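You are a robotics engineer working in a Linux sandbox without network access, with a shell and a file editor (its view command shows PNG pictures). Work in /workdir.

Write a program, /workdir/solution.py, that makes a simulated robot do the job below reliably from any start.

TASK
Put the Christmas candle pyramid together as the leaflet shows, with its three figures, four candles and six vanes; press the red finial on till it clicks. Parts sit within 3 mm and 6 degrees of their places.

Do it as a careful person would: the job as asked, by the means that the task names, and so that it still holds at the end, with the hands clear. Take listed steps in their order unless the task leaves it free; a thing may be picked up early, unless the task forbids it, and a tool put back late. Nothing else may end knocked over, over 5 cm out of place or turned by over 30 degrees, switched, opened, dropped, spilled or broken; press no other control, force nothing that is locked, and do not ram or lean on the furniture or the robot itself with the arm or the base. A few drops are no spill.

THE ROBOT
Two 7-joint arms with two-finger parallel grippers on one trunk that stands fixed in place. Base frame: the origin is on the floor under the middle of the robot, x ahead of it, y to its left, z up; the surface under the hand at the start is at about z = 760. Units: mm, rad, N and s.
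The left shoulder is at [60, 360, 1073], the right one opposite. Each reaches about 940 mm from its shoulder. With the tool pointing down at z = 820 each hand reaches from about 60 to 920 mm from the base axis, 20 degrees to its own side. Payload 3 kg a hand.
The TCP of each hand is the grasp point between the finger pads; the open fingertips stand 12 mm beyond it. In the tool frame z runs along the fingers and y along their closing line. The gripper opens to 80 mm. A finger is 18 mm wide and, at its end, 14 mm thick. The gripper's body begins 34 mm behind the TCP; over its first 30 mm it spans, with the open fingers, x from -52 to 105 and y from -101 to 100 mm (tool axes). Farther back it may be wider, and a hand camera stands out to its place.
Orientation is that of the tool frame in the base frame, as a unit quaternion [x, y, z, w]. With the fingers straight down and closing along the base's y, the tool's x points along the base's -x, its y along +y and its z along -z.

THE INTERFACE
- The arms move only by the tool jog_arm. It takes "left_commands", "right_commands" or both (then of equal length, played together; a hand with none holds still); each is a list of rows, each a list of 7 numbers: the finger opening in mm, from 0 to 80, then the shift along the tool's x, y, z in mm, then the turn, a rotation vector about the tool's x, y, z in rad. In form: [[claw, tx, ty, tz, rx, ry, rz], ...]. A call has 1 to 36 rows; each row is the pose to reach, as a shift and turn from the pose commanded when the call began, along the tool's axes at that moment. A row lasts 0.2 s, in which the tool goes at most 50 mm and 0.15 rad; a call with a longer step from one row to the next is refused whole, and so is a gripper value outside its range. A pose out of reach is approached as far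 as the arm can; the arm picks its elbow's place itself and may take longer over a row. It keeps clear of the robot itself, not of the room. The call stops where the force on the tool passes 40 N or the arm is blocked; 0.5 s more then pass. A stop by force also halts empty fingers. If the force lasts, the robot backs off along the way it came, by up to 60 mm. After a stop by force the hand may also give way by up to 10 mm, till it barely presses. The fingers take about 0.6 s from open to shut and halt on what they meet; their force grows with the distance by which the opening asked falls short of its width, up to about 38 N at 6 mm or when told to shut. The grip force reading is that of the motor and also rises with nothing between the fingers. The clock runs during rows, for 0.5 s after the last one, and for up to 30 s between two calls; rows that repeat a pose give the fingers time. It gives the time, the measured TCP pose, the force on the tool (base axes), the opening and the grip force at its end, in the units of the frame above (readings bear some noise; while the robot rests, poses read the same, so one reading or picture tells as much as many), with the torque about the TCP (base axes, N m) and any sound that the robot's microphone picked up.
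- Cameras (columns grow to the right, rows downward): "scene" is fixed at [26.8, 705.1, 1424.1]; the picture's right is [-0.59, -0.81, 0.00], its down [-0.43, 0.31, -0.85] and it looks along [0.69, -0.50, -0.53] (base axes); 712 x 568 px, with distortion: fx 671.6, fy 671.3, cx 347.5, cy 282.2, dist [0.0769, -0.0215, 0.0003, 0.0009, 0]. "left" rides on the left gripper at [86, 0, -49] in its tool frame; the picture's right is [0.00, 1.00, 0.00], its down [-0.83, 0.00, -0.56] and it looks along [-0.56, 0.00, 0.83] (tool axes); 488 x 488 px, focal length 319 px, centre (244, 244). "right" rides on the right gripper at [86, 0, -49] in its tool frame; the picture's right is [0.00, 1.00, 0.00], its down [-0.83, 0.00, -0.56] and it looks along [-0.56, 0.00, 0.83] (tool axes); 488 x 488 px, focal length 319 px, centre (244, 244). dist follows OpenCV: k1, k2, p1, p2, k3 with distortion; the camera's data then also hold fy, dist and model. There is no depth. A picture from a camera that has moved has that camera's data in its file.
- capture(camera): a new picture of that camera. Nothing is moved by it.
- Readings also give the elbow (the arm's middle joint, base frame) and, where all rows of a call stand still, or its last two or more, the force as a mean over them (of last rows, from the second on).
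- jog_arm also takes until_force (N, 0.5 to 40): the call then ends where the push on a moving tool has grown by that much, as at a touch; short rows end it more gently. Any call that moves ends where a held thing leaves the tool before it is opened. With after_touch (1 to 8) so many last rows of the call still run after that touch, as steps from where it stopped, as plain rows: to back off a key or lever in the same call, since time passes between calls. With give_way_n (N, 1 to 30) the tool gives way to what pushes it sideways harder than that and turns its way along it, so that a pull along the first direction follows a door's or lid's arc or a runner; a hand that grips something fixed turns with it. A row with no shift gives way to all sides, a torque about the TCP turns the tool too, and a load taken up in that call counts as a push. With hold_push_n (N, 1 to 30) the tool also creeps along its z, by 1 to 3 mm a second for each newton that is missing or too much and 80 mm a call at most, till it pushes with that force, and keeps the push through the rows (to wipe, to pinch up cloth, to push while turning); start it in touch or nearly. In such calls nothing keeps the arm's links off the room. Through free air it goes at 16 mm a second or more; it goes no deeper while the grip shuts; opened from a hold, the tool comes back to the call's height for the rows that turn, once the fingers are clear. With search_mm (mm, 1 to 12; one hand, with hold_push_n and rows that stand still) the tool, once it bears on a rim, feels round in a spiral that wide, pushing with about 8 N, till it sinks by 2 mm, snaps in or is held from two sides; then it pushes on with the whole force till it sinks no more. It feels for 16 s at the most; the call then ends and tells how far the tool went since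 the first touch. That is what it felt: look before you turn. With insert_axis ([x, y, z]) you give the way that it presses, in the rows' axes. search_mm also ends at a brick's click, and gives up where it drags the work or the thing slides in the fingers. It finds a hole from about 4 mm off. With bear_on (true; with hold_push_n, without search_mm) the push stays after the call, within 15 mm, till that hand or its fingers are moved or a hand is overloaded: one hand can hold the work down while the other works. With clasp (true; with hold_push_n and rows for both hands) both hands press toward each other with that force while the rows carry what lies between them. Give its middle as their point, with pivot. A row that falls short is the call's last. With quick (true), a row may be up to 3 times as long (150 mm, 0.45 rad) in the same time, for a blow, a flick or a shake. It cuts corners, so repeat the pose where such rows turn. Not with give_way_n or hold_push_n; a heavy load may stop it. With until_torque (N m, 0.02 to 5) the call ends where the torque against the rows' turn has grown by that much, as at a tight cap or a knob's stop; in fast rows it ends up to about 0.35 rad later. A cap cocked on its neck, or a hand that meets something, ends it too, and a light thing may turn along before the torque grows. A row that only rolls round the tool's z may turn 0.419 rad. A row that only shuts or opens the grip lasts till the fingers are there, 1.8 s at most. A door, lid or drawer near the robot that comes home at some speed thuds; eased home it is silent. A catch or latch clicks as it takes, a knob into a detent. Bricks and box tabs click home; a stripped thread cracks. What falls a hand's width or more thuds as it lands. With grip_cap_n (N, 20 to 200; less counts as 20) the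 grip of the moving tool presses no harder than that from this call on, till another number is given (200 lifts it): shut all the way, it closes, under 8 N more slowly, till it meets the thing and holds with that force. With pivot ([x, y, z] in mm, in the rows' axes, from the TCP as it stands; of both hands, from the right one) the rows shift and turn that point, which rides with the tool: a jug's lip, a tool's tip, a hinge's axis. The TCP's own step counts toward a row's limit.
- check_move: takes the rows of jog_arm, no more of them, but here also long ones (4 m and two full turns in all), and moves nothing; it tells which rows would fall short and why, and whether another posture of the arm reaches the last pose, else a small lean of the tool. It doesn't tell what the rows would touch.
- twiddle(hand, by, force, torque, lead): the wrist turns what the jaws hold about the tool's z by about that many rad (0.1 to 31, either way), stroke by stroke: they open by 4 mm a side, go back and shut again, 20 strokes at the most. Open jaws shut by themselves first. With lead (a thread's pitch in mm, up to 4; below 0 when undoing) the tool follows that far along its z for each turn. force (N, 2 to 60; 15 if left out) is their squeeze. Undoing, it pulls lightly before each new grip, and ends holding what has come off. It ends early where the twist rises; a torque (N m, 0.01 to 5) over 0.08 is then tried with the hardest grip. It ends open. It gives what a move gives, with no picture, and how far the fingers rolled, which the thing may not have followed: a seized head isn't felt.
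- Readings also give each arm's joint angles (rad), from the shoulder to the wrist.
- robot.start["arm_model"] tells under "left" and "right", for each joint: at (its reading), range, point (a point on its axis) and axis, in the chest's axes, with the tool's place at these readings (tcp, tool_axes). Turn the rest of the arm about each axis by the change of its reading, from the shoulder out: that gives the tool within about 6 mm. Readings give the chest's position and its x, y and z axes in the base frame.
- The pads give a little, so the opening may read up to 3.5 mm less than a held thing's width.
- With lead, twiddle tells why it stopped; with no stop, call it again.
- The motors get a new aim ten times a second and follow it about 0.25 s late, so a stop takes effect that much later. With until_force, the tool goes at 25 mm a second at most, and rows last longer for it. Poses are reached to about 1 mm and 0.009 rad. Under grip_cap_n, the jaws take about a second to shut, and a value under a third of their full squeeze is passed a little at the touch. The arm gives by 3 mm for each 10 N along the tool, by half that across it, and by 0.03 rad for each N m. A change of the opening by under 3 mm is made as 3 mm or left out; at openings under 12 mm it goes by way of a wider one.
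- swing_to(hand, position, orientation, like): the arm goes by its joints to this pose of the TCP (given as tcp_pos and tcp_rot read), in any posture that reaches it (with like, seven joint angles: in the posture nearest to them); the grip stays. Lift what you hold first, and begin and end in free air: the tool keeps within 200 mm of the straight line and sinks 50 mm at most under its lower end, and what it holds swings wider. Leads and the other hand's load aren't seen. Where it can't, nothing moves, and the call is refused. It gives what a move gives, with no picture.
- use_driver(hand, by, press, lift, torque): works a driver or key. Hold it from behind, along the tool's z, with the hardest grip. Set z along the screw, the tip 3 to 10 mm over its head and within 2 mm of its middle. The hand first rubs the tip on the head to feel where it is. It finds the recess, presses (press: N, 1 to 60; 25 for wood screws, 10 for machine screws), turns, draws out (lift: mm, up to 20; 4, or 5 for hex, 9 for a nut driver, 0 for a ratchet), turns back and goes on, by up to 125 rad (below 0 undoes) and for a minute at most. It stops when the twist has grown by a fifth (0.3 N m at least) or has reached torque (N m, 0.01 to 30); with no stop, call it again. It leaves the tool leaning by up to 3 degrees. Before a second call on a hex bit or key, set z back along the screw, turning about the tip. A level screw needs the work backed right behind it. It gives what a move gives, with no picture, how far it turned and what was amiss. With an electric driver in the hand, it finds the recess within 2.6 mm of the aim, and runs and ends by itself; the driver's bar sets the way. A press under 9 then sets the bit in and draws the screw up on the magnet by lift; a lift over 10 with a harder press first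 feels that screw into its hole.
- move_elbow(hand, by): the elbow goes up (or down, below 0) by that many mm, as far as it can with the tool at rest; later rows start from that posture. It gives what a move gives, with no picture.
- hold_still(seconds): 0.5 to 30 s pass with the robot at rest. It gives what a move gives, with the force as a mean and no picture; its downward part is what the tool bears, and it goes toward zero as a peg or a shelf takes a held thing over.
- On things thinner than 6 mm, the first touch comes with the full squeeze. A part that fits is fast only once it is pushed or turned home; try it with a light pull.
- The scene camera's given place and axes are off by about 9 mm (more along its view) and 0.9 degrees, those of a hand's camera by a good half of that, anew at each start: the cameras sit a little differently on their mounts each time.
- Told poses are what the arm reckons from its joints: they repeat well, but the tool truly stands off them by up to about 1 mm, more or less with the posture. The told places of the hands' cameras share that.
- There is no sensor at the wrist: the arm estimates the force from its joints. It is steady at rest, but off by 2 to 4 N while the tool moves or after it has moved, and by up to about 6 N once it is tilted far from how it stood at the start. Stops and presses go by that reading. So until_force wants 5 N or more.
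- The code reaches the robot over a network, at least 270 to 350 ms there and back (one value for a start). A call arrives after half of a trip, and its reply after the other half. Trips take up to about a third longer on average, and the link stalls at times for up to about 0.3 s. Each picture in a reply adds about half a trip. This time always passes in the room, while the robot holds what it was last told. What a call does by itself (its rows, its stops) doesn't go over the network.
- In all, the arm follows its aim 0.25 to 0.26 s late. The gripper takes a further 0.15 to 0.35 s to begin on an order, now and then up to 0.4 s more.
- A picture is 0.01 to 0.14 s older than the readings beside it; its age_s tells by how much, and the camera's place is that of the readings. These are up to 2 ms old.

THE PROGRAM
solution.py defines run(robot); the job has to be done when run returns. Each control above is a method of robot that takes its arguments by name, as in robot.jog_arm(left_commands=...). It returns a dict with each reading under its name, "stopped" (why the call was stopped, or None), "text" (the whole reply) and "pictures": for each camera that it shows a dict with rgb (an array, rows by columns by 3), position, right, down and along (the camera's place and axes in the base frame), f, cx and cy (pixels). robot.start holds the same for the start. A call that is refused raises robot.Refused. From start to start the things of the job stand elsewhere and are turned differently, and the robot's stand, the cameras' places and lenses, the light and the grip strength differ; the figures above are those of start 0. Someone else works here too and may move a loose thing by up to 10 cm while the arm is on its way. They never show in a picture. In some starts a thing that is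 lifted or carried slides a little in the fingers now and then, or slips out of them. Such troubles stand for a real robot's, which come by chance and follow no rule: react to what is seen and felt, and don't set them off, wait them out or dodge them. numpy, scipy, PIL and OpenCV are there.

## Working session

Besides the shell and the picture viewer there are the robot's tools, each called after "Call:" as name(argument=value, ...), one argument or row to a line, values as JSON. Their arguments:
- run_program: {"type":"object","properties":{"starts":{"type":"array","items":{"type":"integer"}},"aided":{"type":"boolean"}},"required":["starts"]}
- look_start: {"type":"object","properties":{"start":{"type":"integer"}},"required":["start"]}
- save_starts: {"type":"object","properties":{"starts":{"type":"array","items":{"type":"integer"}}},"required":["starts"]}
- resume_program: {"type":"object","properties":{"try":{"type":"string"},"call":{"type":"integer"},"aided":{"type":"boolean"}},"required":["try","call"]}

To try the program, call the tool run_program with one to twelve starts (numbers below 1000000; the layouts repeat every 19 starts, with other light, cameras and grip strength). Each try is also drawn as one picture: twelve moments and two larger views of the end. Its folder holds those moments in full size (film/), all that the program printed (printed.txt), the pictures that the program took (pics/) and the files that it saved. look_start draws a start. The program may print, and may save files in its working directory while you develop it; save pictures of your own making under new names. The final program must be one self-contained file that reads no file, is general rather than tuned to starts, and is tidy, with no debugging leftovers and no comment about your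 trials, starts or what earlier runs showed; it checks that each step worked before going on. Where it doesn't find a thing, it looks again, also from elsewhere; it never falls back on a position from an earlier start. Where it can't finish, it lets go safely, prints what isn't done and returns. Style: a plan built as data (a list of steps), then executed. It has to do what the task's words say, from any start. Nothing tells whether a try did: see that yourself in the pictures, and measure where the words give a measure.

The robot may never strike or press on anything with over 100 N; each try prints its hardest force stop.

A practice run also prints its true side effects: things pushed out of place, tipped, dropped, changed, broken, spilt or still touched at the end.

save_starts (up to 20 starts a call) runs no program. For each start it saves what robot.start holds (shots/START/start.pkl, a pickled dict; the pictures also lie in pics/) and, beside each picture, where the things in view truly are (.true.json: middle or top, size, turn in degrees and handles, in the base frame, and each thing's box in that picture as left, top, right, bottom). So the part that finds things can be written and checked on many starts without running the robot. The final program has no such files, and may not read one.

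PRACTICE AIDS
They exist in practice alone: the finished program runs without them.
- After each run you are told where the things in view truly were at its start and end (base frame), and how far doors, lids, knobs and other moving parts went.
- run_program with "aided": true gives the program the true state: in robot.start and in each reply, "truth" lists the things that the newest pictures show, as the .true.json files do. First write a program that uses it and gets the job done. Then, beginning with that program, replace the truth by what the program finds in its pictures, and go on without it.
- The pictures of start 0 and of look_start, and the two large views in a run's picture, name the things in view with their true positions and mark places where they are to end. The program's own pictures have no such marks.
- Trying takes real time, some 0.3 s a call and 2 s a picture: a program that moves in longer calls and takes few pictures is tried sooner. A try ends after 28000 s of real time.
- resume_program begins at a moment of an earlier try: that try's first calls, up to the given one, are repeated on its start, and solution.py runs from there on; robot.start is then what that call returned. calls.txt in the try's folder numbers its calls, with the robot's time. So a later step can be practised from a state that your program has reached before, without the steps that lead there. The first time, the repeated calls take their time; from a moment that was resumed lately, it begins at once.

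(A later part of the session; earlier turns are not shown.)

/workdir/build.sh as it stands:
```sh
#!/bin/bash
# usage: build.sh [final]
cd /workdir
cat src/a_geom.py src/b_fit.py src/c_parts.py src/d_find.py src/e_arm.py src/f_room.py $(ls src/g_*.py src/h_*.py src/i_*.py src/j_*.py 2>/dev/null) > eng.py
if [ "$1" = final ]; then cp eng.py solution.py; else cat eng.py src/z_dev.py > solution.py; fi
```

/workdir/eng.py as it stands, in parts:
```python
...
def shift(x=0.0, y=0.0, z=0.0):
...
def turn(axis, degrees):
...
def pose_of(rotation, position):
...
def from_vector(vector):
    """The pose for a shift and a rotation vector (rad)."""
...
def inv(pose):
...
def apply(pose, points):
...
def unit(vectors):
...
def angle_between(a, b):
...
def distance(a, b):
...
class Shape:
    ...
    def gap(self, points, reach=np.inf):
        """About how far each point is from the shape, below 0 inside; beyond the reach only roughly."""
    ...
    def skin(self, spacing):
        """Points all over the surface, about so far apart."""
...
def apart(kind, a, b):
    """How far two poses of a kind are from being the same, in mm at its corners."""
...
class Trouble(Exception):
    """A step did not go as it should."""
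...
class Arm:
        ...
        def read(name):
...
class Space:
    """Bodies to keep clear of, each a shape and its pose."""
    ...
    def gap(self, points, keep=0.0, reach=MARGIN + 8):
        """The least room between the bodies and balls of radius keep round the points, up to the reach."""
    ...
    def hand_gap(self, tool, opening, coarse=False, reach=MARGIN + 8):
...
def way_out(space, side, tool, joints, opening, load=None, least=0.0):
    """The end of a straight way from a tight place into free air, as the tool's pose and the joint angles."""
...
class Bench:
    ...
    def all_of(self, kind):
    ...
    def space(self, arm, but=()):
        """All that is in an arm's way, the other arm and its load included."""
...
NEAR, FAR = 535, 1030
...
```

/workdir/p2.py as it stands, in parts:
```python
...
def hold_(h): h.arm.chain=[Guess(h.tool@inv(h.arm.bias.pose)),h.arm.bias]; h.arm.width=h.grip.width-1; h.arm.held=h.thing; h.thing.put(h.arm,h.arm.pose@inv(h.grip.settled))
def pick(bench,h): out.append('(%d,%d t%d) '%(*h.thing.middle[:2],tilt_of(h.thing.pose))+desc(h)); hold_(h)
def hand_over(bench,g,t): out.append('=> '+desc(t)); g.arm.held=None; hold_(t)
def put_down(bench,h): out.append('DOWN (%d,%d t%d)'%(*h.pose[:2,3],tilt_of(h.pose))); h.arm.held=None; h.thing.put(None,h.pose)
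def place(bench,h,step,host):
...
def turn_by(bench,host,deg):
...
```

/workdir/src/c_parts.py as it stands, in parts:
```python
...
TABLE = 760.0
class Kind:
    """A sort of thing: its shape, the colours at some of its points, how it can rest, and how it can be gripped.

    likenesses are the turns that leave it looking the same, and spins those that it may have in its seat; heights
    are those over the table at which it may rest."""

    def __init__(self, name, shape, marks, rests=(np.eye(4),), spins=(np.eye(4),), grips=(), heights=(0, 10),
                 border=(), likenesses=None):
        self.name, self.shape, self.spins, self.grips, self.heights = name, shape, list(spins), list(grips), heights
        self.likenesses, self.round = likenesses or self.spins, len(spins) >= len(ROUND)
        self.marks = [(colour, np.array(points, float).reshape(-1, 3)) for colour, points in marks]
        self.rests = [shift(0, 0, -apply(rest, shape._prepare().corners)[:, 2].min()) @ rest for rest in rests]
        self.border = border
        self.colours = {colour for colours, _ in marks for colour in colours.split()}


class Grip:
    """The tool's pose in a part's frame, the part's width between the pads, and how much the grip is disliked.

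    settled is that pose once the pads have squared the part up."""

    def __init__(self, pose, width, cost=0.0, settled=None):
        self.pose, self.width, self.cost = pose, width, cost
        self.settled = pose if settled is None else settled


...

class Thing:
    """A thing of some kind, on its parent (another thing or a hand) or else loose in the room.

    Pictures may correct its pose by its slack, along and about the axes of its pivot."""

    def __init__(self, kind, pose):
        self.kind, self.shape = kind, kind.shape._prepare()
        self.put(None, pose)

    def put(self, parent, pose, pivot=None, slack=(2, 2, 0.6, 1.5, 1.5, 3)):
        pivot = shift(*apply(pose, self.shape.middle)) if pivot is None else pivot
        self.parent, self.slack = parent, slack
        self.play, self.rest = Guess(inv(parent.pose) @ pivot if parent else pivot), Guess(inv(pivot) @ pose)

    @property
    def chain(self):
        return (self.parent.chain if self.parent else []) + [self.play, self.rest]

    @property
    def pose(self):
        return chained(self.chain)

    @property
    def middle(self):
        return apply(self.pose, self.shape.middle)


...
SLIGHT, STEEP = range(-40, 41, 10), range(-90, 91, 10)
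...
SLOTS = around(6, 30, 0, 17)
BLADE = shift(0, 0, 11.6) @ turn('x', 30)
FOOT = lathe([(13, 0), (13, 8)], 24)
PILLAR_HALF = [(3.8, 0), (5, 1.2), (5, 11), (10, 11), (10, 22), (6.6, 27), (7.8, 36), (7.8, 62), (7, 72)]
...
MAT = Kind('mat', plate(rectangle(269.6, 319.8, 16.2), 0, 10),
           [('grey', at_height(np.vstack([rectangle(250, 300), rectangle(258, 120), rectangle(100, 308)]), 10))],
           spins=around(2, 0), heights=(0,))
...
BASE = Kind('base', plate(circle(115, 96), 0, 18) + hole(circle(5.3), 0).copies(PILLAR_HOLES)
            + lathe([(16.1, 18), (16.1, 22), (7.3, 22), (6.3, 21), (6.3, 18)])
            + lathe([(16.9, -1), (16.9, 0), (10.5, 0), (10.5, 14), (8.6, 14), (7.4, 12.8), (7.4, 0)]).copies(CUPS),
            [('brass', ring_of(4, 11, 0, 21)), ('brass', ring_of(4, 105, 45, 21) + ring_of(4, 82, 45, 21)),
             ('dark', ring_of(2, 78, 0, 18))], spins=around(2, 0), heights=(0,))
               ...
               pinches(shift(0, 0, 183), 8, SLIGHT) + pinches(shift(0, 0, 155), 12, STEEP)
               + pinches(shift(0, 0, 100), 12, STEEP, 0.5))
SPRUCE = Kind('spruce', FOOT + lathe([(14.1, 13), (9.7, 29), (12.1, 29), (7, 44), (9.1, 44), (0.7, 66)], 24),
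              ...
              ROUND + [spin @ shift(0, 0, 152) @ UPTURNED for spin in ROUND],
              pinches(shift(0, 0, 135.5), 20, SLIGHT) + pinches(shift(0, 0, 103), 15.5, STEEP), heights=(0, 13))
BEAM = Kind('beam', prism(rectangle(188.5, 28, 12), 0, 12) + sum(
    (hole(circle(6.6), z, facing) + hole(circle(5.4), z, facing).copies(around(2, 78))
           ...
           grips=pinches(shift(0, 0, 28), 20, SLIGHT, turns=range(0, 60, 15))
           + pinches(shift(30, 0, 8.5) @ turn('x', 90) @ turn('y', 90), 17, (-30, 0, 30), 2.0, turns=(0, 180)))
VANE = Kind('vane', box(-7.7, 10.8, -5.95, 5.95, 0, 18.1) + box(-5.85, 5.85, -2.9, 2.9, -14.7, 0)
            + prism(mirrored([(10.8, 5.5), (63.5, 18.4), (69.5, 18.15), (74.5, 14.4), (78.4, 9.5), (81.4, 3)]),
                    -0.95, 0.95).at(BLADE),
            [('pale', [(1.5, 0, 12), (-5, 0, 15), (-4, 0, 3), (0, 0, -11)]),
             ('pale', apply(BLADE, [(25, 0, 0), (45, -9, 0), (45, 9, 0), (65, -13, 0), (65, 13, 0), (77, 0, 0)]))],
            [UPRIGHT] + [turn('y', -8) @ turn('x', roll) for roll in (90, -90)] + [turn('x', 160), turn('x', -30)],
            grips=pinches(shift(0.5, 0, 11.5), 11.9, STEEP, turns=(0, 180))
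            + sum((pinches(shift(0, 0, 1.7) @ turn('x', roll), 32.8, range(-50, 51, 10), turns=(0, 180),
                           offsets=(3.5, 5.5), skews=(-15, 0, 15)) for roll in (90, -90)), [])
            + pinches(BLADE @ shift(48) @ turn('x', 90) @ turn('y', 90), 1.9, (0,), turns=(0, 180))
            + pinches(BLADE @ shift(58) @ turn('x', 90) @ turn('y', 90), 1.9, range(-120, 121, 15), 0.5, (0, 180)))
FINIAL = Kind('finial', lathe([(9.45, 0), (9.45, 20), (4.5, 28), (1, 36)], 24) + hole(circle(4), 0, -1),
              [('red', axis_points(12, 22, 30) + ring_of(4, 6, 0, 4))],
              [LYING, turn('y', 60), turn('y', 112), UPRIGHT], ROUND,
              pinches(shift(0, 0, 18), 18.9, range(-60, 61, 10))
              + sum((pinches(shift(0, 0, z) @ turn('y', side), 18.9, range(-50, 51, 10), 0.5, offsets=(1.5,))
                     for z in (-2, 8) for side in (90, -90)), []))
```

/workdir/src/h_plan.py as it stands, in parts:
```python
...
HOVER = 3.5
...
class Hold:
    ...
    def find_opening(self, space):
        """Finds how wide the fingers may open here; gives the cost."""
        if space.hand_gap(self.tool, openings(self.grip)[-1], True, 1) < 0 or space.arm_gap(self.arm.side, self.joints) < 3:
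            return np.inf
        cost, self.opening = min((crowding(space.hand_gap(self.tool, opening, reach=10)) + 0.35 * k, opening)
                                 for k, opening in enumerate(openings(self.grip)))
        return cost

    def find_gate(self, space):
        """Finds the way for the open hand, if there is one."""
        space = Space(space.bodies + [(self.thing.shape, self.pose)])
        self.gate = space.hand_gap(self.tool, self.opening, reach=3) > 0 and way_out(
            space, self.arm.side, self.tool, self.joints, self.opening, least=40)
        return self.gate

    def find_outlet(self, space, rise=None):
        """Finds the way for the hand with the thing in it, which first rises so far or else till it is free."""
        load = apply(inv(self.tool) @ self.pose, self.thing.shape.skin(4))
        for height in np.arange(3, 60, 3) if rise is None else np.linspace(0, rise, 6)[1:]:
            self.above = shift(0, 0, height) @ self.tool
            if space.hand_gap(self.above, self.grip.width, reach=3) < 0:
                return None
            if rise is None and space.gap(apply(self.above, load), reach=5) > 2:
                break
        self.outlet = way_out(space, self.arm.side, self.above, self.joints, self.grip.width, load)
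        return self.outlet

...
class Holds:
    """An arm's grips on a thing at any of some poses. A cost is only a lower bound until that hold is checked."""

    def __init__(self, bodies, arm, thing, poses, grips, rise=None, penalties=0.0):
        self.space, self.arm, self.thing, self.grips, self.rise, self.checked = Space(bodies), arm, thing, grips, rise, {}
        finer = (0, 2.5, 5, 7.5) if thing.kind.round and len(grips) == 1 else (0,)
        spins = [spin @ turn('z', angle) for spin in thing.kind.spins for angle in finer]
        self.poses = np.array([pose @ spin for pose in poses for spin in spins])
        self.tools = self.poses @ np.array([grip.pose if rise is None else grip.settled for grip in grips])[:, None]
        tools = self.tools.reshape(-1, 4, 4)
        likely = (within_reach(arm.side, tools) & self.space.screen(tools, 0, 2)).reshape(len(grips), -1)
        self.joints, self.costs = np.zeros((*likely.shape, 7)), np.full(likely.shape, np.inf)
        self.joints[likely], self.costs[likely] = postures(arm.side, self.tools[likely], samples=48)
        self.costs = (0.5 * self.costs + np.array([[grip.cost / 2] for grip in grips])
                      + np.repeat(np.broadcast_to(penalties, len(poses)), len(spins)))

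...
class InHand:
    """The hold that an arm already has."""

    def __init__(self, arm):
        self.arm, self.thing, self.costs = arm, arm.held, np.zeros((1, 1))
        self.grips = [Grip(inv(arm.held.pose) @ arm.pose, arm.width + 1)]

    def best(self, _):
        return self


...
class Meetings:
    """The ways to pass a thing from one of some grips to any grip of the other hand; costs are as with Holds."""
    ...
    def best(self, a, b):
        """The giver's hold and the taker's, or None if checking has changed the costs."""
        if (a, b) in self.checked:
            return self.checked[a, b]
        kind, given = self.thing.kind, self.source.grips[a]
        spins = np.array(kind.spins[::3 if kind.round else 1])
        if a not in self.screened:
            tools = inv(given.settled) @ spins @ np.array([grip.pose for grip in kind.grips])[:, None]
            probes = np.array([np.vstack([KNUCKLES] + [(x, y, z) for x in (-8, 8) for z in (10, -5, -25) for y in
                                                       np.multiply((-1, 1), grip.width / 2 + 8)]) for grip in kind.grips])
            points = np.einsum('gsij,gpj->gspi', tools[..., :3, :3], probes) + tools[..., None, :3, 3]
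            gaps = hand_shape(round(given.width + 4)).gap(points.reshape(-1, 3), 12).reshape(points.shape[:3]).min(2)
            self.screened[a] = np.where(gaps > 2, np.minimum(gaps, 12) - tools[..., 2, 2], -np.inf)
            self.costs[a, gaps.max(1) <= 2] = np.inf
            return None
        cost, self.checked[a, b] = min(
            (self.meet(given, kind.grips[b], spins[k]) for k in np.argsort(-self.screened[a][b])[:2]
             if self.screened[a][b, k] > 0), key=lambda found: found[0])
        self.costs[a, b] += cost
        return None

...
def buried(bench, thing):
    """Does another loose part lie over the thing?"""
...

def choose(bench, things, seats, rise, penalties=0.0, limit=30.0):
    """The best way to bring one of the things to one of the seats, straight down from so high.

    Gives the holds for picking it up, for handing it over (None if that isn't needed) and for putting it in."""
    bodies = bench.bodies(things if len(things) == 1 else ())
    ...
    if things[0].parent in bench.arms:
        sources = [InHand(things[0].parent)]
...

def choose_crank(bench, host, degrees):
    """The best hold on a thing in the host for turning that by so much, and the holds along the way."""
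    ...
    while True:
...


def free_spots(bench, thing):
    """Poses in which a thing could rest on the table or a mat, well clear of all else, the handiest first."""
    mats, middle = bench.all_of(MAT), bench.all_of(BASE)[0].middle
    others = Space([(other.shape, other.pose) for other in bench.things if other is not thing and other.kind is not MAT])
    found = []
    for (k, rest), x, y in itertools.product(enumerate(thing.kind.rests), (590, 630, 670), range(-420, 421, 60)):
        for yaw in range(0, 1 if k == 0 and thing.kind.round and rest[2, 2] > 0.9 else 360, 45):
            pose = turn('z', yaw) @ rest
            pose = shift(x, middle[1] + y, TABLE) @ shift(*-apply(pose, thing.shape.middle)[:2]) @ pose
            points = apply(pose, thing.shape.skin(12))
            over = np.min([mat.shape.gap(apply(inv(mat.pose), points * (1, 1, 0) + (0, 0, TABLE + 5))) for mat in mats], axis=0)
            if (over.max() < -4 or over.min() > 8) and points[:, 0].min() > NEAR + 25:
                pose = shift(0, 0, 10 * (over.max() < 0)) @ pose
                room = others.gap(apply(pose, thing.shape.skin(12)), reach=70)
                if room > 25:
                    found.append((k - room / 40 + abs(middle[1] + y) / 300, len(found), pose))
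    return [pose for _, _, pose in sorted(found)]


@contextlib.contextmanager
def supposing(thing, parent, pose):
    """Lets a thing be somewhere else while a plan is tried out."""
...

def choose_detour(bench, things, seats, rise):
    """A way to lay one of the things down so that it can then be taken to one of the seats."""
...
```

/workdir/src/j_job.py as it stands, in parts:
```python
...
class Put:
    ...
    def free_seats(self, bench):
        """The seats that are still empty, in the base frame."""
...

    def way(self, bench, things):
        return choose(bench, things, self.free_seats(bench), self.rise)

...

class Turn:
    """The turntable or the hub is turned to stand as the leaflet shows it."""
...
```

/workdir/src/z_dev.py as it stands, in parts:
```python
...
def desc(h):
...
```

View /workdir/tmp/a.png

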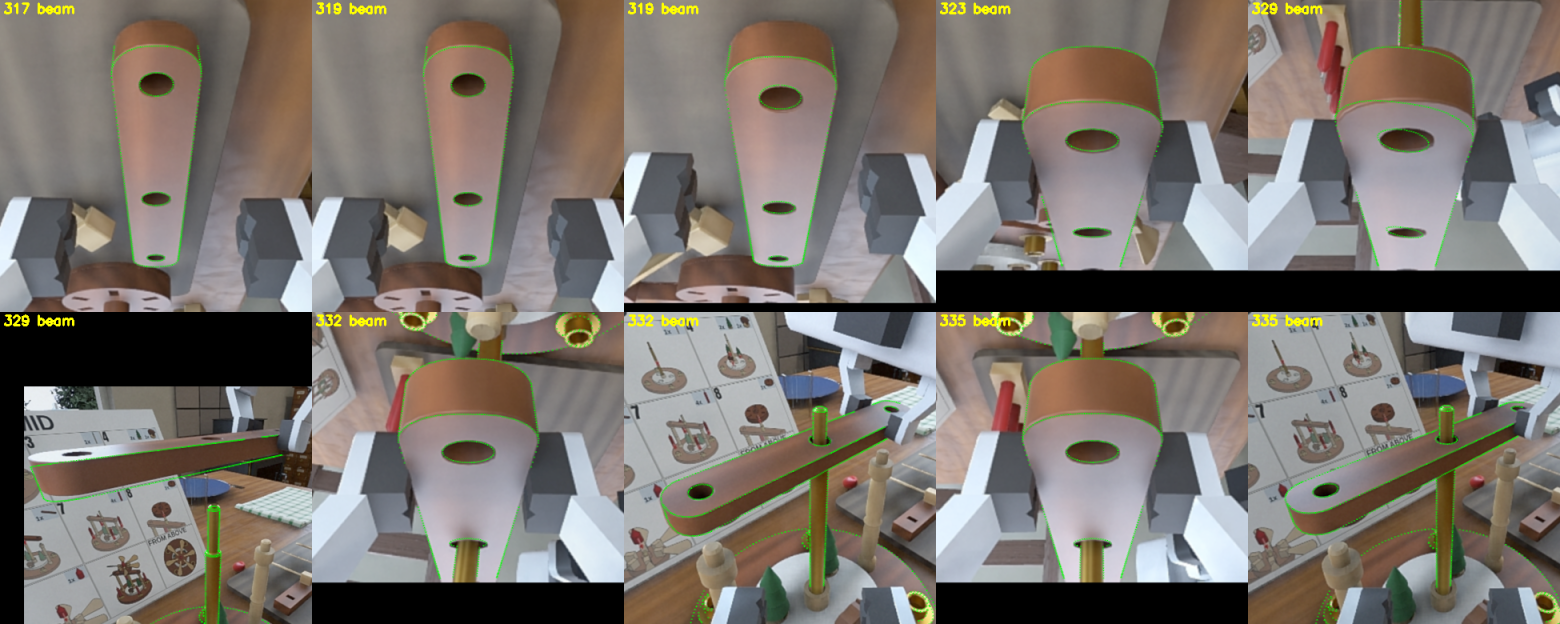

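```bash
cd /workdir && cat > ed.py <<'E'
def sub(p,a,b):
    s=open('src/'+p).read(); assert s.count(a)==1,(p,a,s.count(a)); open('src/'+p,'w').write(s.replace(a,b))
def between(p,a,b,new):
    s=open('src/'+p).read(); i=s.index(a); j=s.index(b,i) if b else len(s); open('src/'+p,'w').write(s[:i]+new+s[j:])
E
python - <<'E'
from ed import *
# ---- parts
sub('c_parts.py','''    are those over the table at which it may rest."""

    def __init__(self, name, shape, marks, rests=(np.eye(4),), spins=(np.eye(4),), grips=(), heights=(0, 10),
                 border=(), likenesses=None):
''','''    are those over the table at which it may rest. It stands firmly upright unless it is tippy."""

    def __init__(self, name, shape, marks, rests=(np.eye(4),), spins=(np.eye(4),), grips=(), heights=(0, 10),
                 border=(), likenesses=None, clamps=(), tippy=False):
''')
sub('c_parts.py',"        self.border = border\n","        self.border, self.tippy = border, tippy\n        self.clamps = list(clamps) + list(dict.fromkeys(grip.clamp for grip in grips))\n")
between('c_parts.py','class Grip:','class Thing:','''class Clamp:
    """A place where the pads can close on a part, along a frame's y, and how far askew they may meet it."""

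    def __init__(self, frame, width, skew=20.0, cost=0.0):
        self.frame, self.width, self.skew, self.cost = frame, width, skew, cost


class Grip:
    """The tool's pose in a part's frame, the part's width between the pads, and how much the grip is disliked.

    settled is that pose once the pads have squared the part up."""

    def __init__(self, pose, width, cost=0.0, settled=None, clamp=None):
        self.pose, self.width, self.cost, self.clamp = pose, width, cost, clamp
        self.settled = pose if settled is None else settled


def pinches(frame, width, tilts, cost=0.0, turns=(0,), offsets=(0,), skew=20.0):
    """Grips that close along the frame's y, with the pads' middle at its origin or short of it by an offset."""
    grips = []
    for yaw in turns:
        clamp = Clamp(frame @ turn('z', yaw), width, skew, cost) if yaw != 180 else clamp
        grips += [Grip(frame @ turn('z', yaw) @ turn('y', 180 + tilt) @ shift(0, 0, -3.5 - offset), width,
                       cost + abs(tilt) / 60 + offset / 4, clamp=clamp) for tilt in tilts for offset in offsets]
    return grips


''')
sub('c_parts.py',"+ pinches(shift(0, 0, 100), 12, STEEP, 0.5))","+ pinches(shift(0, 0, 100), 12, STEEP, 0.5), tippy=True)")
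sub('c_parts.py',"15.5, STEEP), heights=(0, 13))","15.5, STEEP),\n              heights=(0, 13), tippy=True)")
between('c_parts.py',"            grips=pinches(shift(0.5, 0, 11.5), 11.9","FINIAL =",'''            grips=pinches(shift(0.5, 0, 11.5), 11.9, STEEP, turns=(0, 180))
            + sum((pinches(shift(0, 0, 1.7) @ turn('x', roll), 32.8, range(-50, 51, 10), turns=(0, 180),
                           offsets=(3.5, 5.5)) for roll in (90, -90)), [])
            + pinches(BLADE @ shift(48) @ FLAT, 1.9, (0,), turns=(0, 180))
            + pinches(BLADE @ shift(58) @ FLAT, 1.9, range(-120, 121, 15), 0.5, (0, 180)),
            clamps=[Clamp(BLADE @ shift(x, y) @ FLAT, 1.9, 40, 0.3 + abs(y) / 20) for x, y in (
                (26, 0), (42, -5), (42, 5), (60, -9), (60, 9), (71, 0))] + [Clamp(BLADE @ shift(66.5), 36.6, 11, 1.5)],
            tippy=True)
''')
sub('c_parts.py',"BLADE = shift(0, 0, 11.6) @ turn('x', 30)\n","BLADE, FLAT = shift(0, 0, 11.6) @ turn('x', 30), turn('x', 90) @ turn('y', 90)\n")
sub('c_parts.py',"pinches(shift(30, 0, 8.5) @ turn('x', 90) @ turn('y', 90), 17,","pinches(shift(30, 0, 8.5) @ FLAT, 17,")
sub('c_parts.py',"for z in (-2, 8) for side in (90, -90)), []))","for z in (-2, 8) for side in (90, -90)), []),\n              clamps=[Clamp(shift(0, 0, 18) @ turn('x', 90), 36, 10, 2.0)], tippy=True)")
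# ---- planner
sub('h_plan.py','''        cost, self.opening = min(''','''        space = Space(space.bodies + [(self.thing.shape, self.pose)])
        cost, self.opening = min(''')
sub('h_plan.py','''        self.gate = space.hand_gap(self.tool, self.opening, reach=3) > 0 and way_out(
            space, self.arm.side, self.tool, self.joints, self.opening, least=40)
''','''        self.gate = way_out(space, self.arm.side, self.tool, self.joints, self.opening, least=40)
''')
sub('h_plan.py','''        load = apply(inv(self.tool) @ self.pose, self.thing.shape.skin(4))
''','''        load = apply(inv(self.grip.settled), self.thing.shape.skin(4))
        if space.gap(apply(self.tool, load), reach=0) < space.gap(apply(self.pose, self.thing.shape.skin(4)), reach=0) - 6:
            return None
''')
sub('h_plan.py','''    def __init__(self, bodies, arm, thing, poses, grips, rise=None, penalties=0.0):
        self.space, self.arm, self.thing, self.grips, self.rise, self.checked = Space(bodies), arm, thing, grips, rise, {}
        finer = (0, 2.5, 5, 7.5) if thing.kind.round and len(grips) == 1 else (0,)
        spins = [spin @ turn('z', angle) for spin in thing.kind.spins for angle in finer]
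''','''    def __init__(self, bodies, arm, thing, poses, grips, rise=None, penalties=0.0, spins=None):
        self.space, self.arm, self.thing, self.grips, self.rise, self.checked = Space(bodies), arm, thing, grips, rise, {}
        finer = (0, 2.5, 5, 7.5) if thing.kind.round and len(grips) == 1 else (0,)
        spins = spins or [spin @ turn('z', angle) for spin in thing.kind.spins for angle in finer]
''')
sub('h_plan.py',"np.array([grip.pose if rise is None else grip.settled for grip in grips])","np.array([grip.pose for grip in grips])")
sub('h_plan.py','''    """The hold that an arm already has."""

    def __init__(self, arm):
        self.arm, self.thing, self.costs = arm, arm.held, np.zeros((1, 1))
        self.grips = [Grip(inv(arm.held.pose) @ arm.pose, arm.width + 1)]
''','''    """A hold that an arm already has."""

    def __init__(self, arm, thing, grip):
        self.arm, self.thing, self.grips, self.costs = arm, thing, [grip], np.zeros((1, 1))
''')
s=open('src/h_plan.py').read()
s=s.replace("given.settled","given.pose"); open('src/h_plan.py','w').write(s)
between('h_plan.py','def choose(bench','def choose_crank','''def search(ways, limit=30.0):
    """The cheapest of some ways, each as sources, meetings (or None) and targets; it checks as little as it can.

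    Gives its cost and the holds for picking the thing up, for handing it over (or None) and for putting it in."""

    def cheapest(source, meetings, target):
        first, last = source.costs.min(1), target.costs.min(1)
        if meetings is None:
            return (first + last).min(), (first + last).argmin(), (first + last).argmin()
        totals = first[:, None] + meetings.costs + last
        return totals.min(), *np.unravel_index(totals.argmin(), totals.shape)

    queue = [(0.0, k) for k in range(len(ways))] + [(limit, -1)]
    while queue[0][0] < limit:
        k = heapq.heappop(queue)[1]
        (source, meetings, target), (cost, a, b) = ways[k], cheapest(*ways[k])
        if cost <= queue[0][0]:
            pick = source.best(a)
            put = pick and (isinstance(target, Relay) or target.best(b))
            passing = put and meetings and meetings.best(a, b)
            if put and (not meetings or passing and target.best(b)):
                return cost, pick, passing, target.best(b)
        heapq.heappush(queue, (cost, k))
    return None


def present_hold(thing):
    return InHand(thing.parent, thing, Grip(inv(thing.pose) @ thing.parent.pose, thing.parent.width + 1))


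def choose(bench, things, seats, rise, penalties=0.0):
    """The best way to bring one of the things to one of the seats, straight down from so high."""
    bodies, held = bench.bodies(things if len(things) == 1 else ()), things[0].parent in bench.arms
    sources = [present_hold(things[0])] if held else [
        Holds(bench.bodies([thing]), arm, thing, [thing.pose], thing.kind.grips, None, 6 * buried(bench, thing))
        for thing in things for arm in bench.arms]
    places = {arm: Holds(bodies, arm, things[0], seats, sources[0].grips if arm is things[0].parent else things[0].kind.grips,
                         rise, penalties) for arm in bench.arms}
    return search([(source, None, places[source.arm]) for source in sources]
                  + [(source, Meetings(bodies, source, bench.other(source.arm)), places[bench.other(source.arm)])
                     for source in sources])


class Relay:
    """The grips of an arm from which the other one can take a thing back and put it in; costs are as with Holds."""

    def __init__(self, bodies, arm, places):
        self.bodies, self.arm, self.places, self.checked = bodies, arm, places, {}
        self.costs = np.array([[grip.cost / 2] for grip in places.grips])

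    def best(self, g):
        if g not in self.checked:
            source = InHand(self.arm, self.places.thing, self.places.grips[g])
            self.checked[g] = search([(source, Meetings(self.bodies, source, self.places.arm), self.places)], 14.0)
            self.costs[g] += 0 if self.checked[g] else np.inf
        return self.checked[g]


def choose_relay(bench, thing, seats, rise):
    """A way to give a held thing to the other hand so that this one can take it back with a better grip."""
    source, bodies, other = present_hold(thing), bench.bodies(), bench.other(thing.parent)
    places = Holds(bodies, source.arm, thing, seats, thing.kind.grips, rise)
    return search([(source, Meetings(bodies, source, other), Relay(bodies, other, places))])


SLANTS = np.array([turn('z', azimuth) @ turn('y', 180 + lean) @ turn('x', roll) for azimuth in range(0, 360, 10)
                   for lean in range(-60, 61, 12) for roll in (-28, -21, -14, -7, 0, 7, 14, 21, 28)])[:, :3, :3]


def rough_grips(thing):
    """Grips for a thing as it lies, which may meet it askew and leave it to the pads to square it up."""
    grips, rotations = [], thing.pose[:3, :3].T @ SLANTS
    for clamp in thing.kind.clamps:
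        frames = np.array(thing.kind.spins) @ clamp.frame
        cosines = rotations[:, :, 1] @ frames[:, :3, 1].T
        skews = np.degrees(np.arccos(np.minimum(np.abs(cosines), 1)))
        for k, s in np.argwhere((skews < clamp.skew) & (skews < skews.min(1, keepdims=True) + 1e-6)):
            axis = unit(np.cross(rotations[k, :, 1], frames[s, :3, 1] * cosines[k, s]))
            square = from_vector(np.r_[frames[s, :3, 3], axis * np.radians(skews[k, s])])
            for offset in (0, 3, 5.5):
                tool = pose_of(rotations[k], rotations[k, :, 2] * (-3.5 - offset))
                grips.append(Grip(shift(*frames[s, :3, 3]) @ tool, clamp.width,
                                  clamp.cost + offset / 3 + 3 * (skews[k, s] / clamp.skew) ** 2, square @ tool))
    return grips


def choose_any(bench, things):
    """The best hold for just picking one of the things up."""
    sources = [Holds(bench.bodies([thing]), arm, thing, [thing.pose], grips, None, 6 * buried(bench, thing), [np.eye(4)])
               for thing in things for grips in [rough_grips(thing)] if grips for arm in bench.arms]
    while sources:
        source = min(sources, key=lambda source: source.costs.min())
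        if source.costs.min() > 20:
            break
        hold = source.best(source.costs.argmin())
        if hold:
            return hold
    return None


''')
between('h_plan.py','def free_spots','@contextlib','''def free_spots(bench, thing):
    """Poses in which a thing could stand on the table or a mat, well clear of all else, the handiest first."""
    mats, middle = bench.all_of(MAT), bench.all_of(BASE)[0].middle
    others = Space([(other.shape, other.pose) for other in bench.things if other is not thing and other.kind is not MAT])
    found = []
    for x, y, yaw in itertools.product((590, 630, 670), range(-420, 421, 60), [0] if thing.kind.round else range(0, 360, 45)):
        pose = shift(x, middle[1] + y, TABLE) @ turn('z', yaw)
        points = apply(pose, thing.shape.skin(12))
        over = np.min([mat.shape.gap(apply(inv(mat.pose), points * (1, 1, 0) + (0, 0, TABLE + 5))) for mat in mats], axis=0)
        if (over.max() < -4 or over.min() > 8) and points[:, 0].min() > NEAR + 25:
            pose = shift(0, 0, 10 * (over.max() < 0)) @ pose
            room = others.gap(apply(pose, thing.shape.skin(12)), reach=70)
            if room > 25:
                found.append((abs(middle[1] + y) / 300 - room / 40, len(found), pose))
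    return [pose for _, _, pose in sorted(found)]


''')
between('h_plan.py','def choose_detour',None,'''def choose_detour(bench, thing, seats, rise):
    """A way to stand a held thing down so that it can then be taken to one of the seats."""
    spots = [] if thing.kind.tippy else free_spots(bench, thing)
    for _ in range(10):
        way = spots and choose(bench, [thing], spots[:60], HOVER, np.arange(len(spots[:60])) / 30)
        if not way:
            spots = spots[60:]
            continue
        with supposing(thing, None, way[3].pose):
            if choose(bench, [thing], seats, rise):
                return way
        spots = [spot for spot in spots if apart(thing.kind, shift(*way[3].pose[:3, 3] - spot[:3, 3]) @ spot, way[3].pose) > 5
                 or distance(spot, way[3].pose) > 130]
    return None
''')
between('j_job.py','    def way(self','class Turn','''    def turn_host(self, bench, things):
        """Turns the hub if that brings a free seat to where it can be reached; tells whether it did."""
        host = bench.all_of(self.host)[0]
        for degrees in (60, -60, 120, -120, 180) if any(thing.parent is host for thing in bench.all_of(VANE)) else ():
            with supposing(host, host.parent, host.pose @ turn('z', degrees)):
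                way = choose(bench, things, self.free_seats(bench), self.rise)
            if way:
                turn_by(bench, host, np.clip(degrees, -60, 60))
                return True
        return False

    def advance(self, bench):
        """Does the next thing toward this step; tells whether that was the last."""
        host, seats = bench.all_of(self.host)[0], self.free_seats(bench)
        held = [arm.held for arm in bench.arms if arm.held]
        things = held or [thing for thing in bench.all_of(self.kind) if not thing.parent]
        way = choose(bench, things, seats, self.rise)
        if held and way and not way[2]:
            place(bench, way[3], self, host)
            return True
        if held:
            way = way or choose_detour(bench, held[0], seats, self.rise) or choose_relay(bench, held[0], seats, self.rise)
            if not way:
                raise Trouble(f'there is no way to {self.name}')
            hand_over(bench, *way[2]) if way[2] else put_down(bench, way[3])
        elif way or not self.turn_host(bench, things):
            hold = way[1] if way else choose_any(bench, things)
            if not hold:
                raise Trouble(f'no {self.kind.name} can be picked up')
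            pick(bench, hold)
        return False


''')
E
./build.sh; python - <<'E'
s=open('/workdir/p2.py').read()
s=s.replace("+desc(h)); hold_(h)\ndef hand","+desc(h)+(' ROUGH skew %d'%angle_between(h.grip.pose,h.grip.settled) if not h.grip.clamp else '')); hold_(h)\ndef hand")
s=s.replace("g.arm.held=None; hold_(t)","g.arm.held=None; hold_(t)")
open('/workdir/p2.py','w').write(s)
E
(OMP_NUM_THREADS=1 timeout 570 python p2.py 27 25 23 22 vane finial bear > tmp/o1.txt 2>&1 &  OMP_NUM_THREADS=1 timeout 570 python p2.py 34 37 20 vane finial bear > tmp/o2.txt 2>&1; wait); cat tmp/o1.txt tmp/o2.txt
```

```text
start 27 by 119
bear       7s (570,263 t0) l[w12 o28 at [-2  0 26] lean 0 az 157] ROUGH skew 2 FAIL there is no way to put a bear on the turntable [570.15 263.74 760.11] yaw -10.0 tilt 0.5
vane       0s (812,-262 t2) r[w12 o28 at [ 1  0 15] lean 12 az 2] -> az209 lean 10/209 o15
vane       0s (808,-160 t2) r[w12 o28 at [-1  0 15] lean 28 az 181] -> az29 lean 30/209 o15
vane       3s (807,-109 t2) r[w12 o28 at [ 0  0 15] lean 2 az 5] => l[w2 o18 at [61  0 12] lean 90 az 110] -> az89 lean 89/89 o15
vane       2s (776,-318 t40) r[w12 o28 at [ 0 -1 15] lean 28 az 260] ROUGH skew 12 => l[w2 o18 at [61 -2 11] lean 56 az 104] -> az149 lean 104/123 o15
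vane       2s (805,-58 t3) r[w12 o28 at [-2 -1 17] lean 24 az 190] ROUGH skew 8 => l[w2 o18 at [60 -2 10] lean 81 az 123] -> az269 lean 110/228 o15
vane       3s (919,-149 t87) r[w2 o18 at [24 -3 11] lean 37 az 202] ROUGH skew 26 FAIL there is no way to put a vane on the hub [ 884.14 -161.45  780.69] yaw 14.1 tilt 114.3
finial     0s (893,-266 t54) r[w19 o35 at [-1  0 21] lean 35 az 158] -> az0 lean 20/214 o16
start 25 by 20
bear       5s (748,347 t0) l[w12 o28 at [ 1  0 25] lean 48 az 110] ROUGH skew 7 FAIL there is no way to put a bear on the turntable [748.93 346.86 770.08] yaw 110.0 tilt 0.2
vane       0s (797,-208 t2) r[w12 o28 at [ 0  0 15] lean 3 az 358] -> az209 lean 0/99 o15
vane       0s (797,-259 t2) r[w12 o28 at [-1  0 15] lean 17 az 179] -> az29 lean 19/209 o15
vane       0s (798,-310 t1) r[w12 o28 at [ 1  0 15] lean 12 az 358] -> az269 lean 9/269 o5
vane       3s (796,-157 t2) r[w12 o28 at [-2  0 14] lean 38 az 181] => l[w2 o18 at [62  0 12] lean 85 az 123] -> az89 lean 90/89 o15
vane       2s (859,-433 t27) r[w12 o28 at [-1 -1 18] lean 14 az 120] ROUGH skew 9 => l[w2 o18 at [61 -2 11] lean 72 az 113] -> az149 lean 104/123 o15
vane       8s (717,-475 t74) r[w2 o18 at [ 60 -11   7] lean 21 az 90] ROUGH skew 25 FAIL there is no way to put a vane on the hub [ 755.04 -470.25  770.89] yaw 178.7 tilt 98.9
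finial     3s (893,-294 t88) r[w19 o35 at [5 5 4] lean 36 az 150] ROUGH skew 4 FAIL there is no way to put a finial on the spindle [ 907.87 -305.04  769.36] yaw -118.6 tilt 88.3
start 23 by 19
bear       5s (586,154 t1) l[w12 o28 at [-2  0 26] lean 0 az 142] ROUGH skew 3 FAIL there is no way to put a bear on the turntable [587.29 153.09 760.35] yaw 110.0 tilt 0.8
vane       0s (806,-208 t2) r[w12 o28 at [ 1  0 15] lean 3 az 360] -> az209 lean 0/123 o15
vane       0s (804,-258 t2) r[w12 o28 at [-1  0 15] lean 18 az 178] -> az29 lean 19/209 o15
vane       0s (803,-310 t2) r[w12 o28 at [ 1  0 15] lean 13 az 356] -> az269 lean 9/269 o5
vane       2s (598,-7 t90) r[w33 o49 at [ 3 -8  2] lean 11 az 111] => l[w2 o18 at [62  0 12] lean 33 az 101] -> az89 lean 90/89 o15
vane       2s (703,-478 t76) r[w2 o18 at [ 60 -11   7] lean 21 az 150] ROUGH skew 22 => l[w12 o28 at [ 0  0 15] lean 33 az 146] -> az149 lean 0/276 o5
vane       6s (703,-270 t71) r[w2 o18 at [ 61 -11   7] lean 28 az 330] ROUGH skew 21 FAIL there is no way to put a vane on the hub [ 690.35 -304.57  773.43] yaw 54.6 tilt 91.5
finial     2s FAIL no finial can be picked up [ 900.13 -186.29  767.35] yaw -97.3 tilt 51.5
start 22 by 20
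bear       5s (592,301 t0) l[w12 o28 at [-2  0 26] lean 0 az 159] ROUGH skew 0 FAIL there is no way to put a bear on the turntable [591.72 302.05 760.07] yaw -50.0 tilt 0.2
vane       0s (809,-310 t2) r[w12 o28 at [ 1  0 15] lean 2 az 3] -> az209 lean 0/236 o15
vane       0s (809,-208 t2) r[w12 o28 at [-1  0 15] lean 18 az 179] -> az29 lean 20/209 o15
vane       0s (809,-411 t3) r[w12 o28 at [ 1  0 15] lean 13 az 355] -> az269 lean 10/269 o5
vane       1s (809,-259 t2) r[w12 o28 at [ 1  0 15] lean 13 az 3] -> az149 lean 10/149 o5
vane       1s (809,-361 t3) r[w12 o28 at [ 1  0 15] lean 3 az 40] => l[w2 o18 at [61  0 12] lean 85 az 120] -> az89 lean 90/89 o15
vane       8s (586,-230 t90) r[w2 o18 at [ 60 -11   6] lean 24 az 132] ROUGH skew 9 FAIL there is no way to put a vane on the hub [ 593.32 -194.23  768.  ] yaw -108.7 tilt 99.1
finial     1s (725,-437 t89) r[w19 o35 at [-3  0 20] lean 40 az 186] -> az0 lean 50/247 o16
start 34 by 119
bear       6s (801,422 t1) l[w33 o49 at [ 1  1 27] lean 24 az 160] ROUGH skew 3 FAIL there is no way to put a bear on the turntable [801.12 421.74 770.28] yaw 70.0 tilt 1.2
vane       0s (811,-203 t1) r[w12 o28 at [ 1  0 15] lean 12 az 1] -> az209 lean 10/209 o15
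vane       2s (810,-101 t2) r[w12 o28 at [-1  0 15] lean 28 az 180] -> az29 lean 30/209 o15
vane       2s (810,-152 t1) r[w12 o28 at [ 0  0 15] lean 2 az 4] => l[w2 o18 at [61  0 12] lean 90 az 110] -> az89 lean 89/89 o15
vane       3s (837,-291 t76) r[w2 o18 at [ 61 -11   7] lean 24 az 158] ROUGH skew 23 => l[w12 o28 at [ 0  0 15] lean 71 az 59] -> az149 lean 0/238 o5
vane       2s (715,-178 t73) r[w2 o18 at [ 60 -11   6] lean 28 az 150] ROUGH skew 18 => l[w12 o28 at [ 1  0 15] lean 90 az 90] -> az269 lean 0/3 o5
vane       0s FAIL no vane can be picked up [ 901.08 -177.48  770.77] yaw 60.0 tilt 57.6
finial     0s (702,-330 t90) r[w19 o35 at [-3  0 20] lean 41 az 219] -> az0 lean 49/229 o16
start 37 by 20
bear       5s (782,348 t0) l[w12 o28 at [-5  0 25] lean 48 az 130] ROUGH skew 2 FAIL there is no way to put a bear on the turntable [781.71 349.42 770.17] yaw -50.0 tilt 0.0
vane       0s (807,-361 t2) r[w12 o28 at [ 0  0 15] lean 2 az 6] -> az209 lean 0/219 o15
vane       0s (807,-208 t2) r[w12 o28 at [-1  0 15] lean 17 az 178] -> az29 lean 19/209 o15
vane       0s (807,-258 t2) r[w12 o28 at [ 1  0 15] lean 13 az 3] -> az269 lean 9/269 o5
vane       4s (807,-157 t2) r[w12 o28 at [-3 -1 17] lean 36 az 190] ROUGH skew 9 => l[w2 o18 at [62  0 12] lean 83 az 123] -> az89 lean 89/89 o15
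vane       3s (759,-437 t88) r[w2 o18 at [ 60 -11   7] lean 7 az 90] ROUGH skew 24 => l[w12 o28 at [ 0  0 15] lean 28 az 143] -> az149 lean 0/225 o5
vane       8s (920,-346 t89) r[w2 o18 at [ 61 -11   6] lean 24 az 198] ROUGH skew 12 FAIL there is no way to put a vane on the hub [ 928.75 -309.64  771.01] yaw -107.0 tilt 99.3
finial     4s (688,-403 t89) r[w19 o29 at [-5  0 -2] lean 3 az 217] => l[w19 o35 at [ 0  0 22] lean 40 az 120] -> az0 lean 0/158 o16
start 20 by -29
bear       5s (799,390 t0) l[w12 o28 at [-3  0 26] lean 24 az 170] ROUGH skew 4 FAIL there is no way to put a bear on the turntable [798.32 390.4  770.07] yaw -10.0 tilt 0.2
vane       0s (813,-365 t2) r[w12 o28 at [ 0  0 15] lean 3 az 12] -> az209 lean 0/279 o15
vane       0s (815,-416 t2) r[w12 o28 at [ 0  0 15] lean 8 az 179] -> az29 lean 10/209 o15
vane       0s (809,-263 t2) r[w12 o28 at [ 0  0 15] lean 3 az 16] -> az149 lean 0/5 o5
vane       0s (811,-314 t2) r[w12 o28 at [ 0  0 15] lean 3 az 22] -> az269 lean 0/327 o5
vane       1s (807,-212 t2) r[w12 o28 at [-2  0 14] lean 38 az 182] => l[w2 o18 at [62  0 12] lean 85 az 123] -> az89 lean 89/89 o15
vane       6s (735,-517 t78) r[w2 o18 at [ 60 -11   6] lean 28 az 180] ROUGH skew 14 FAIL there is no way to put a vane on the hub [ 729.46 -480.69  780.6 ] yaw -86.6 tilt 91.8
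finial     5s (885,-480 t88) r[w19 o35 at [-4  0 -4] lean 33 az 220] => l[w19 o35 at [-1  0 21] lean 104 az 117] -> az0 lean 20/149 o16
```

```bash
cd /workdir && ls && wc -l src/* && cat build.sh
```

```text
ba.py
build.sh
c1.py
c2.py
c3.py
c4.py
c5.py
c6.py
c7.py
cal_t.py
cal_t2.py
dev.json
devlib.py
dv.py
dv2.py
ed.py
eng.py
f1.py
f2.py
f3.py
f4.py
fin1.py
lens_t.py
m1.py
m2.py
m3.py
m4.py
p1.py
p2.py
p3.py
p4.py
pics
runs
shots
solution.py
src
start0
t1.py
t2.py
t3.py
tmp
tools_montage.py
v1.py
   207 src/a_geom.py
   165 src/b_fit.py
    37 src/base0.py
   191 src/c_parts.py
   200 src/d_find.py
    23 src/e1.py
    46 src/e2.py
   209 src/e_arm.py
   239 src/f_room.py
   146 src/g_survey.py
   344 src/h_plan.py
   214 src/i_work.py
   115 src/j_job.py
    38 src/kin.py
   170 src/z_dev.py
  2344 total
#!/bin/bash
# usage: build.sh [final]
cd /workdir
cat src/a_geom.py src/b_fit.py src/c_parts.py src/d_find.py src/e_arm.py src/f_room.py $(ls src/g_*.py src/h_*.py src/i_*.py src/j_*.py 2>/dev/null) > eng.py
if [ "$1" = final ]; then cp eng.py solution.py; else cat eng.py src/z_dev.py > solution.py; fi
```

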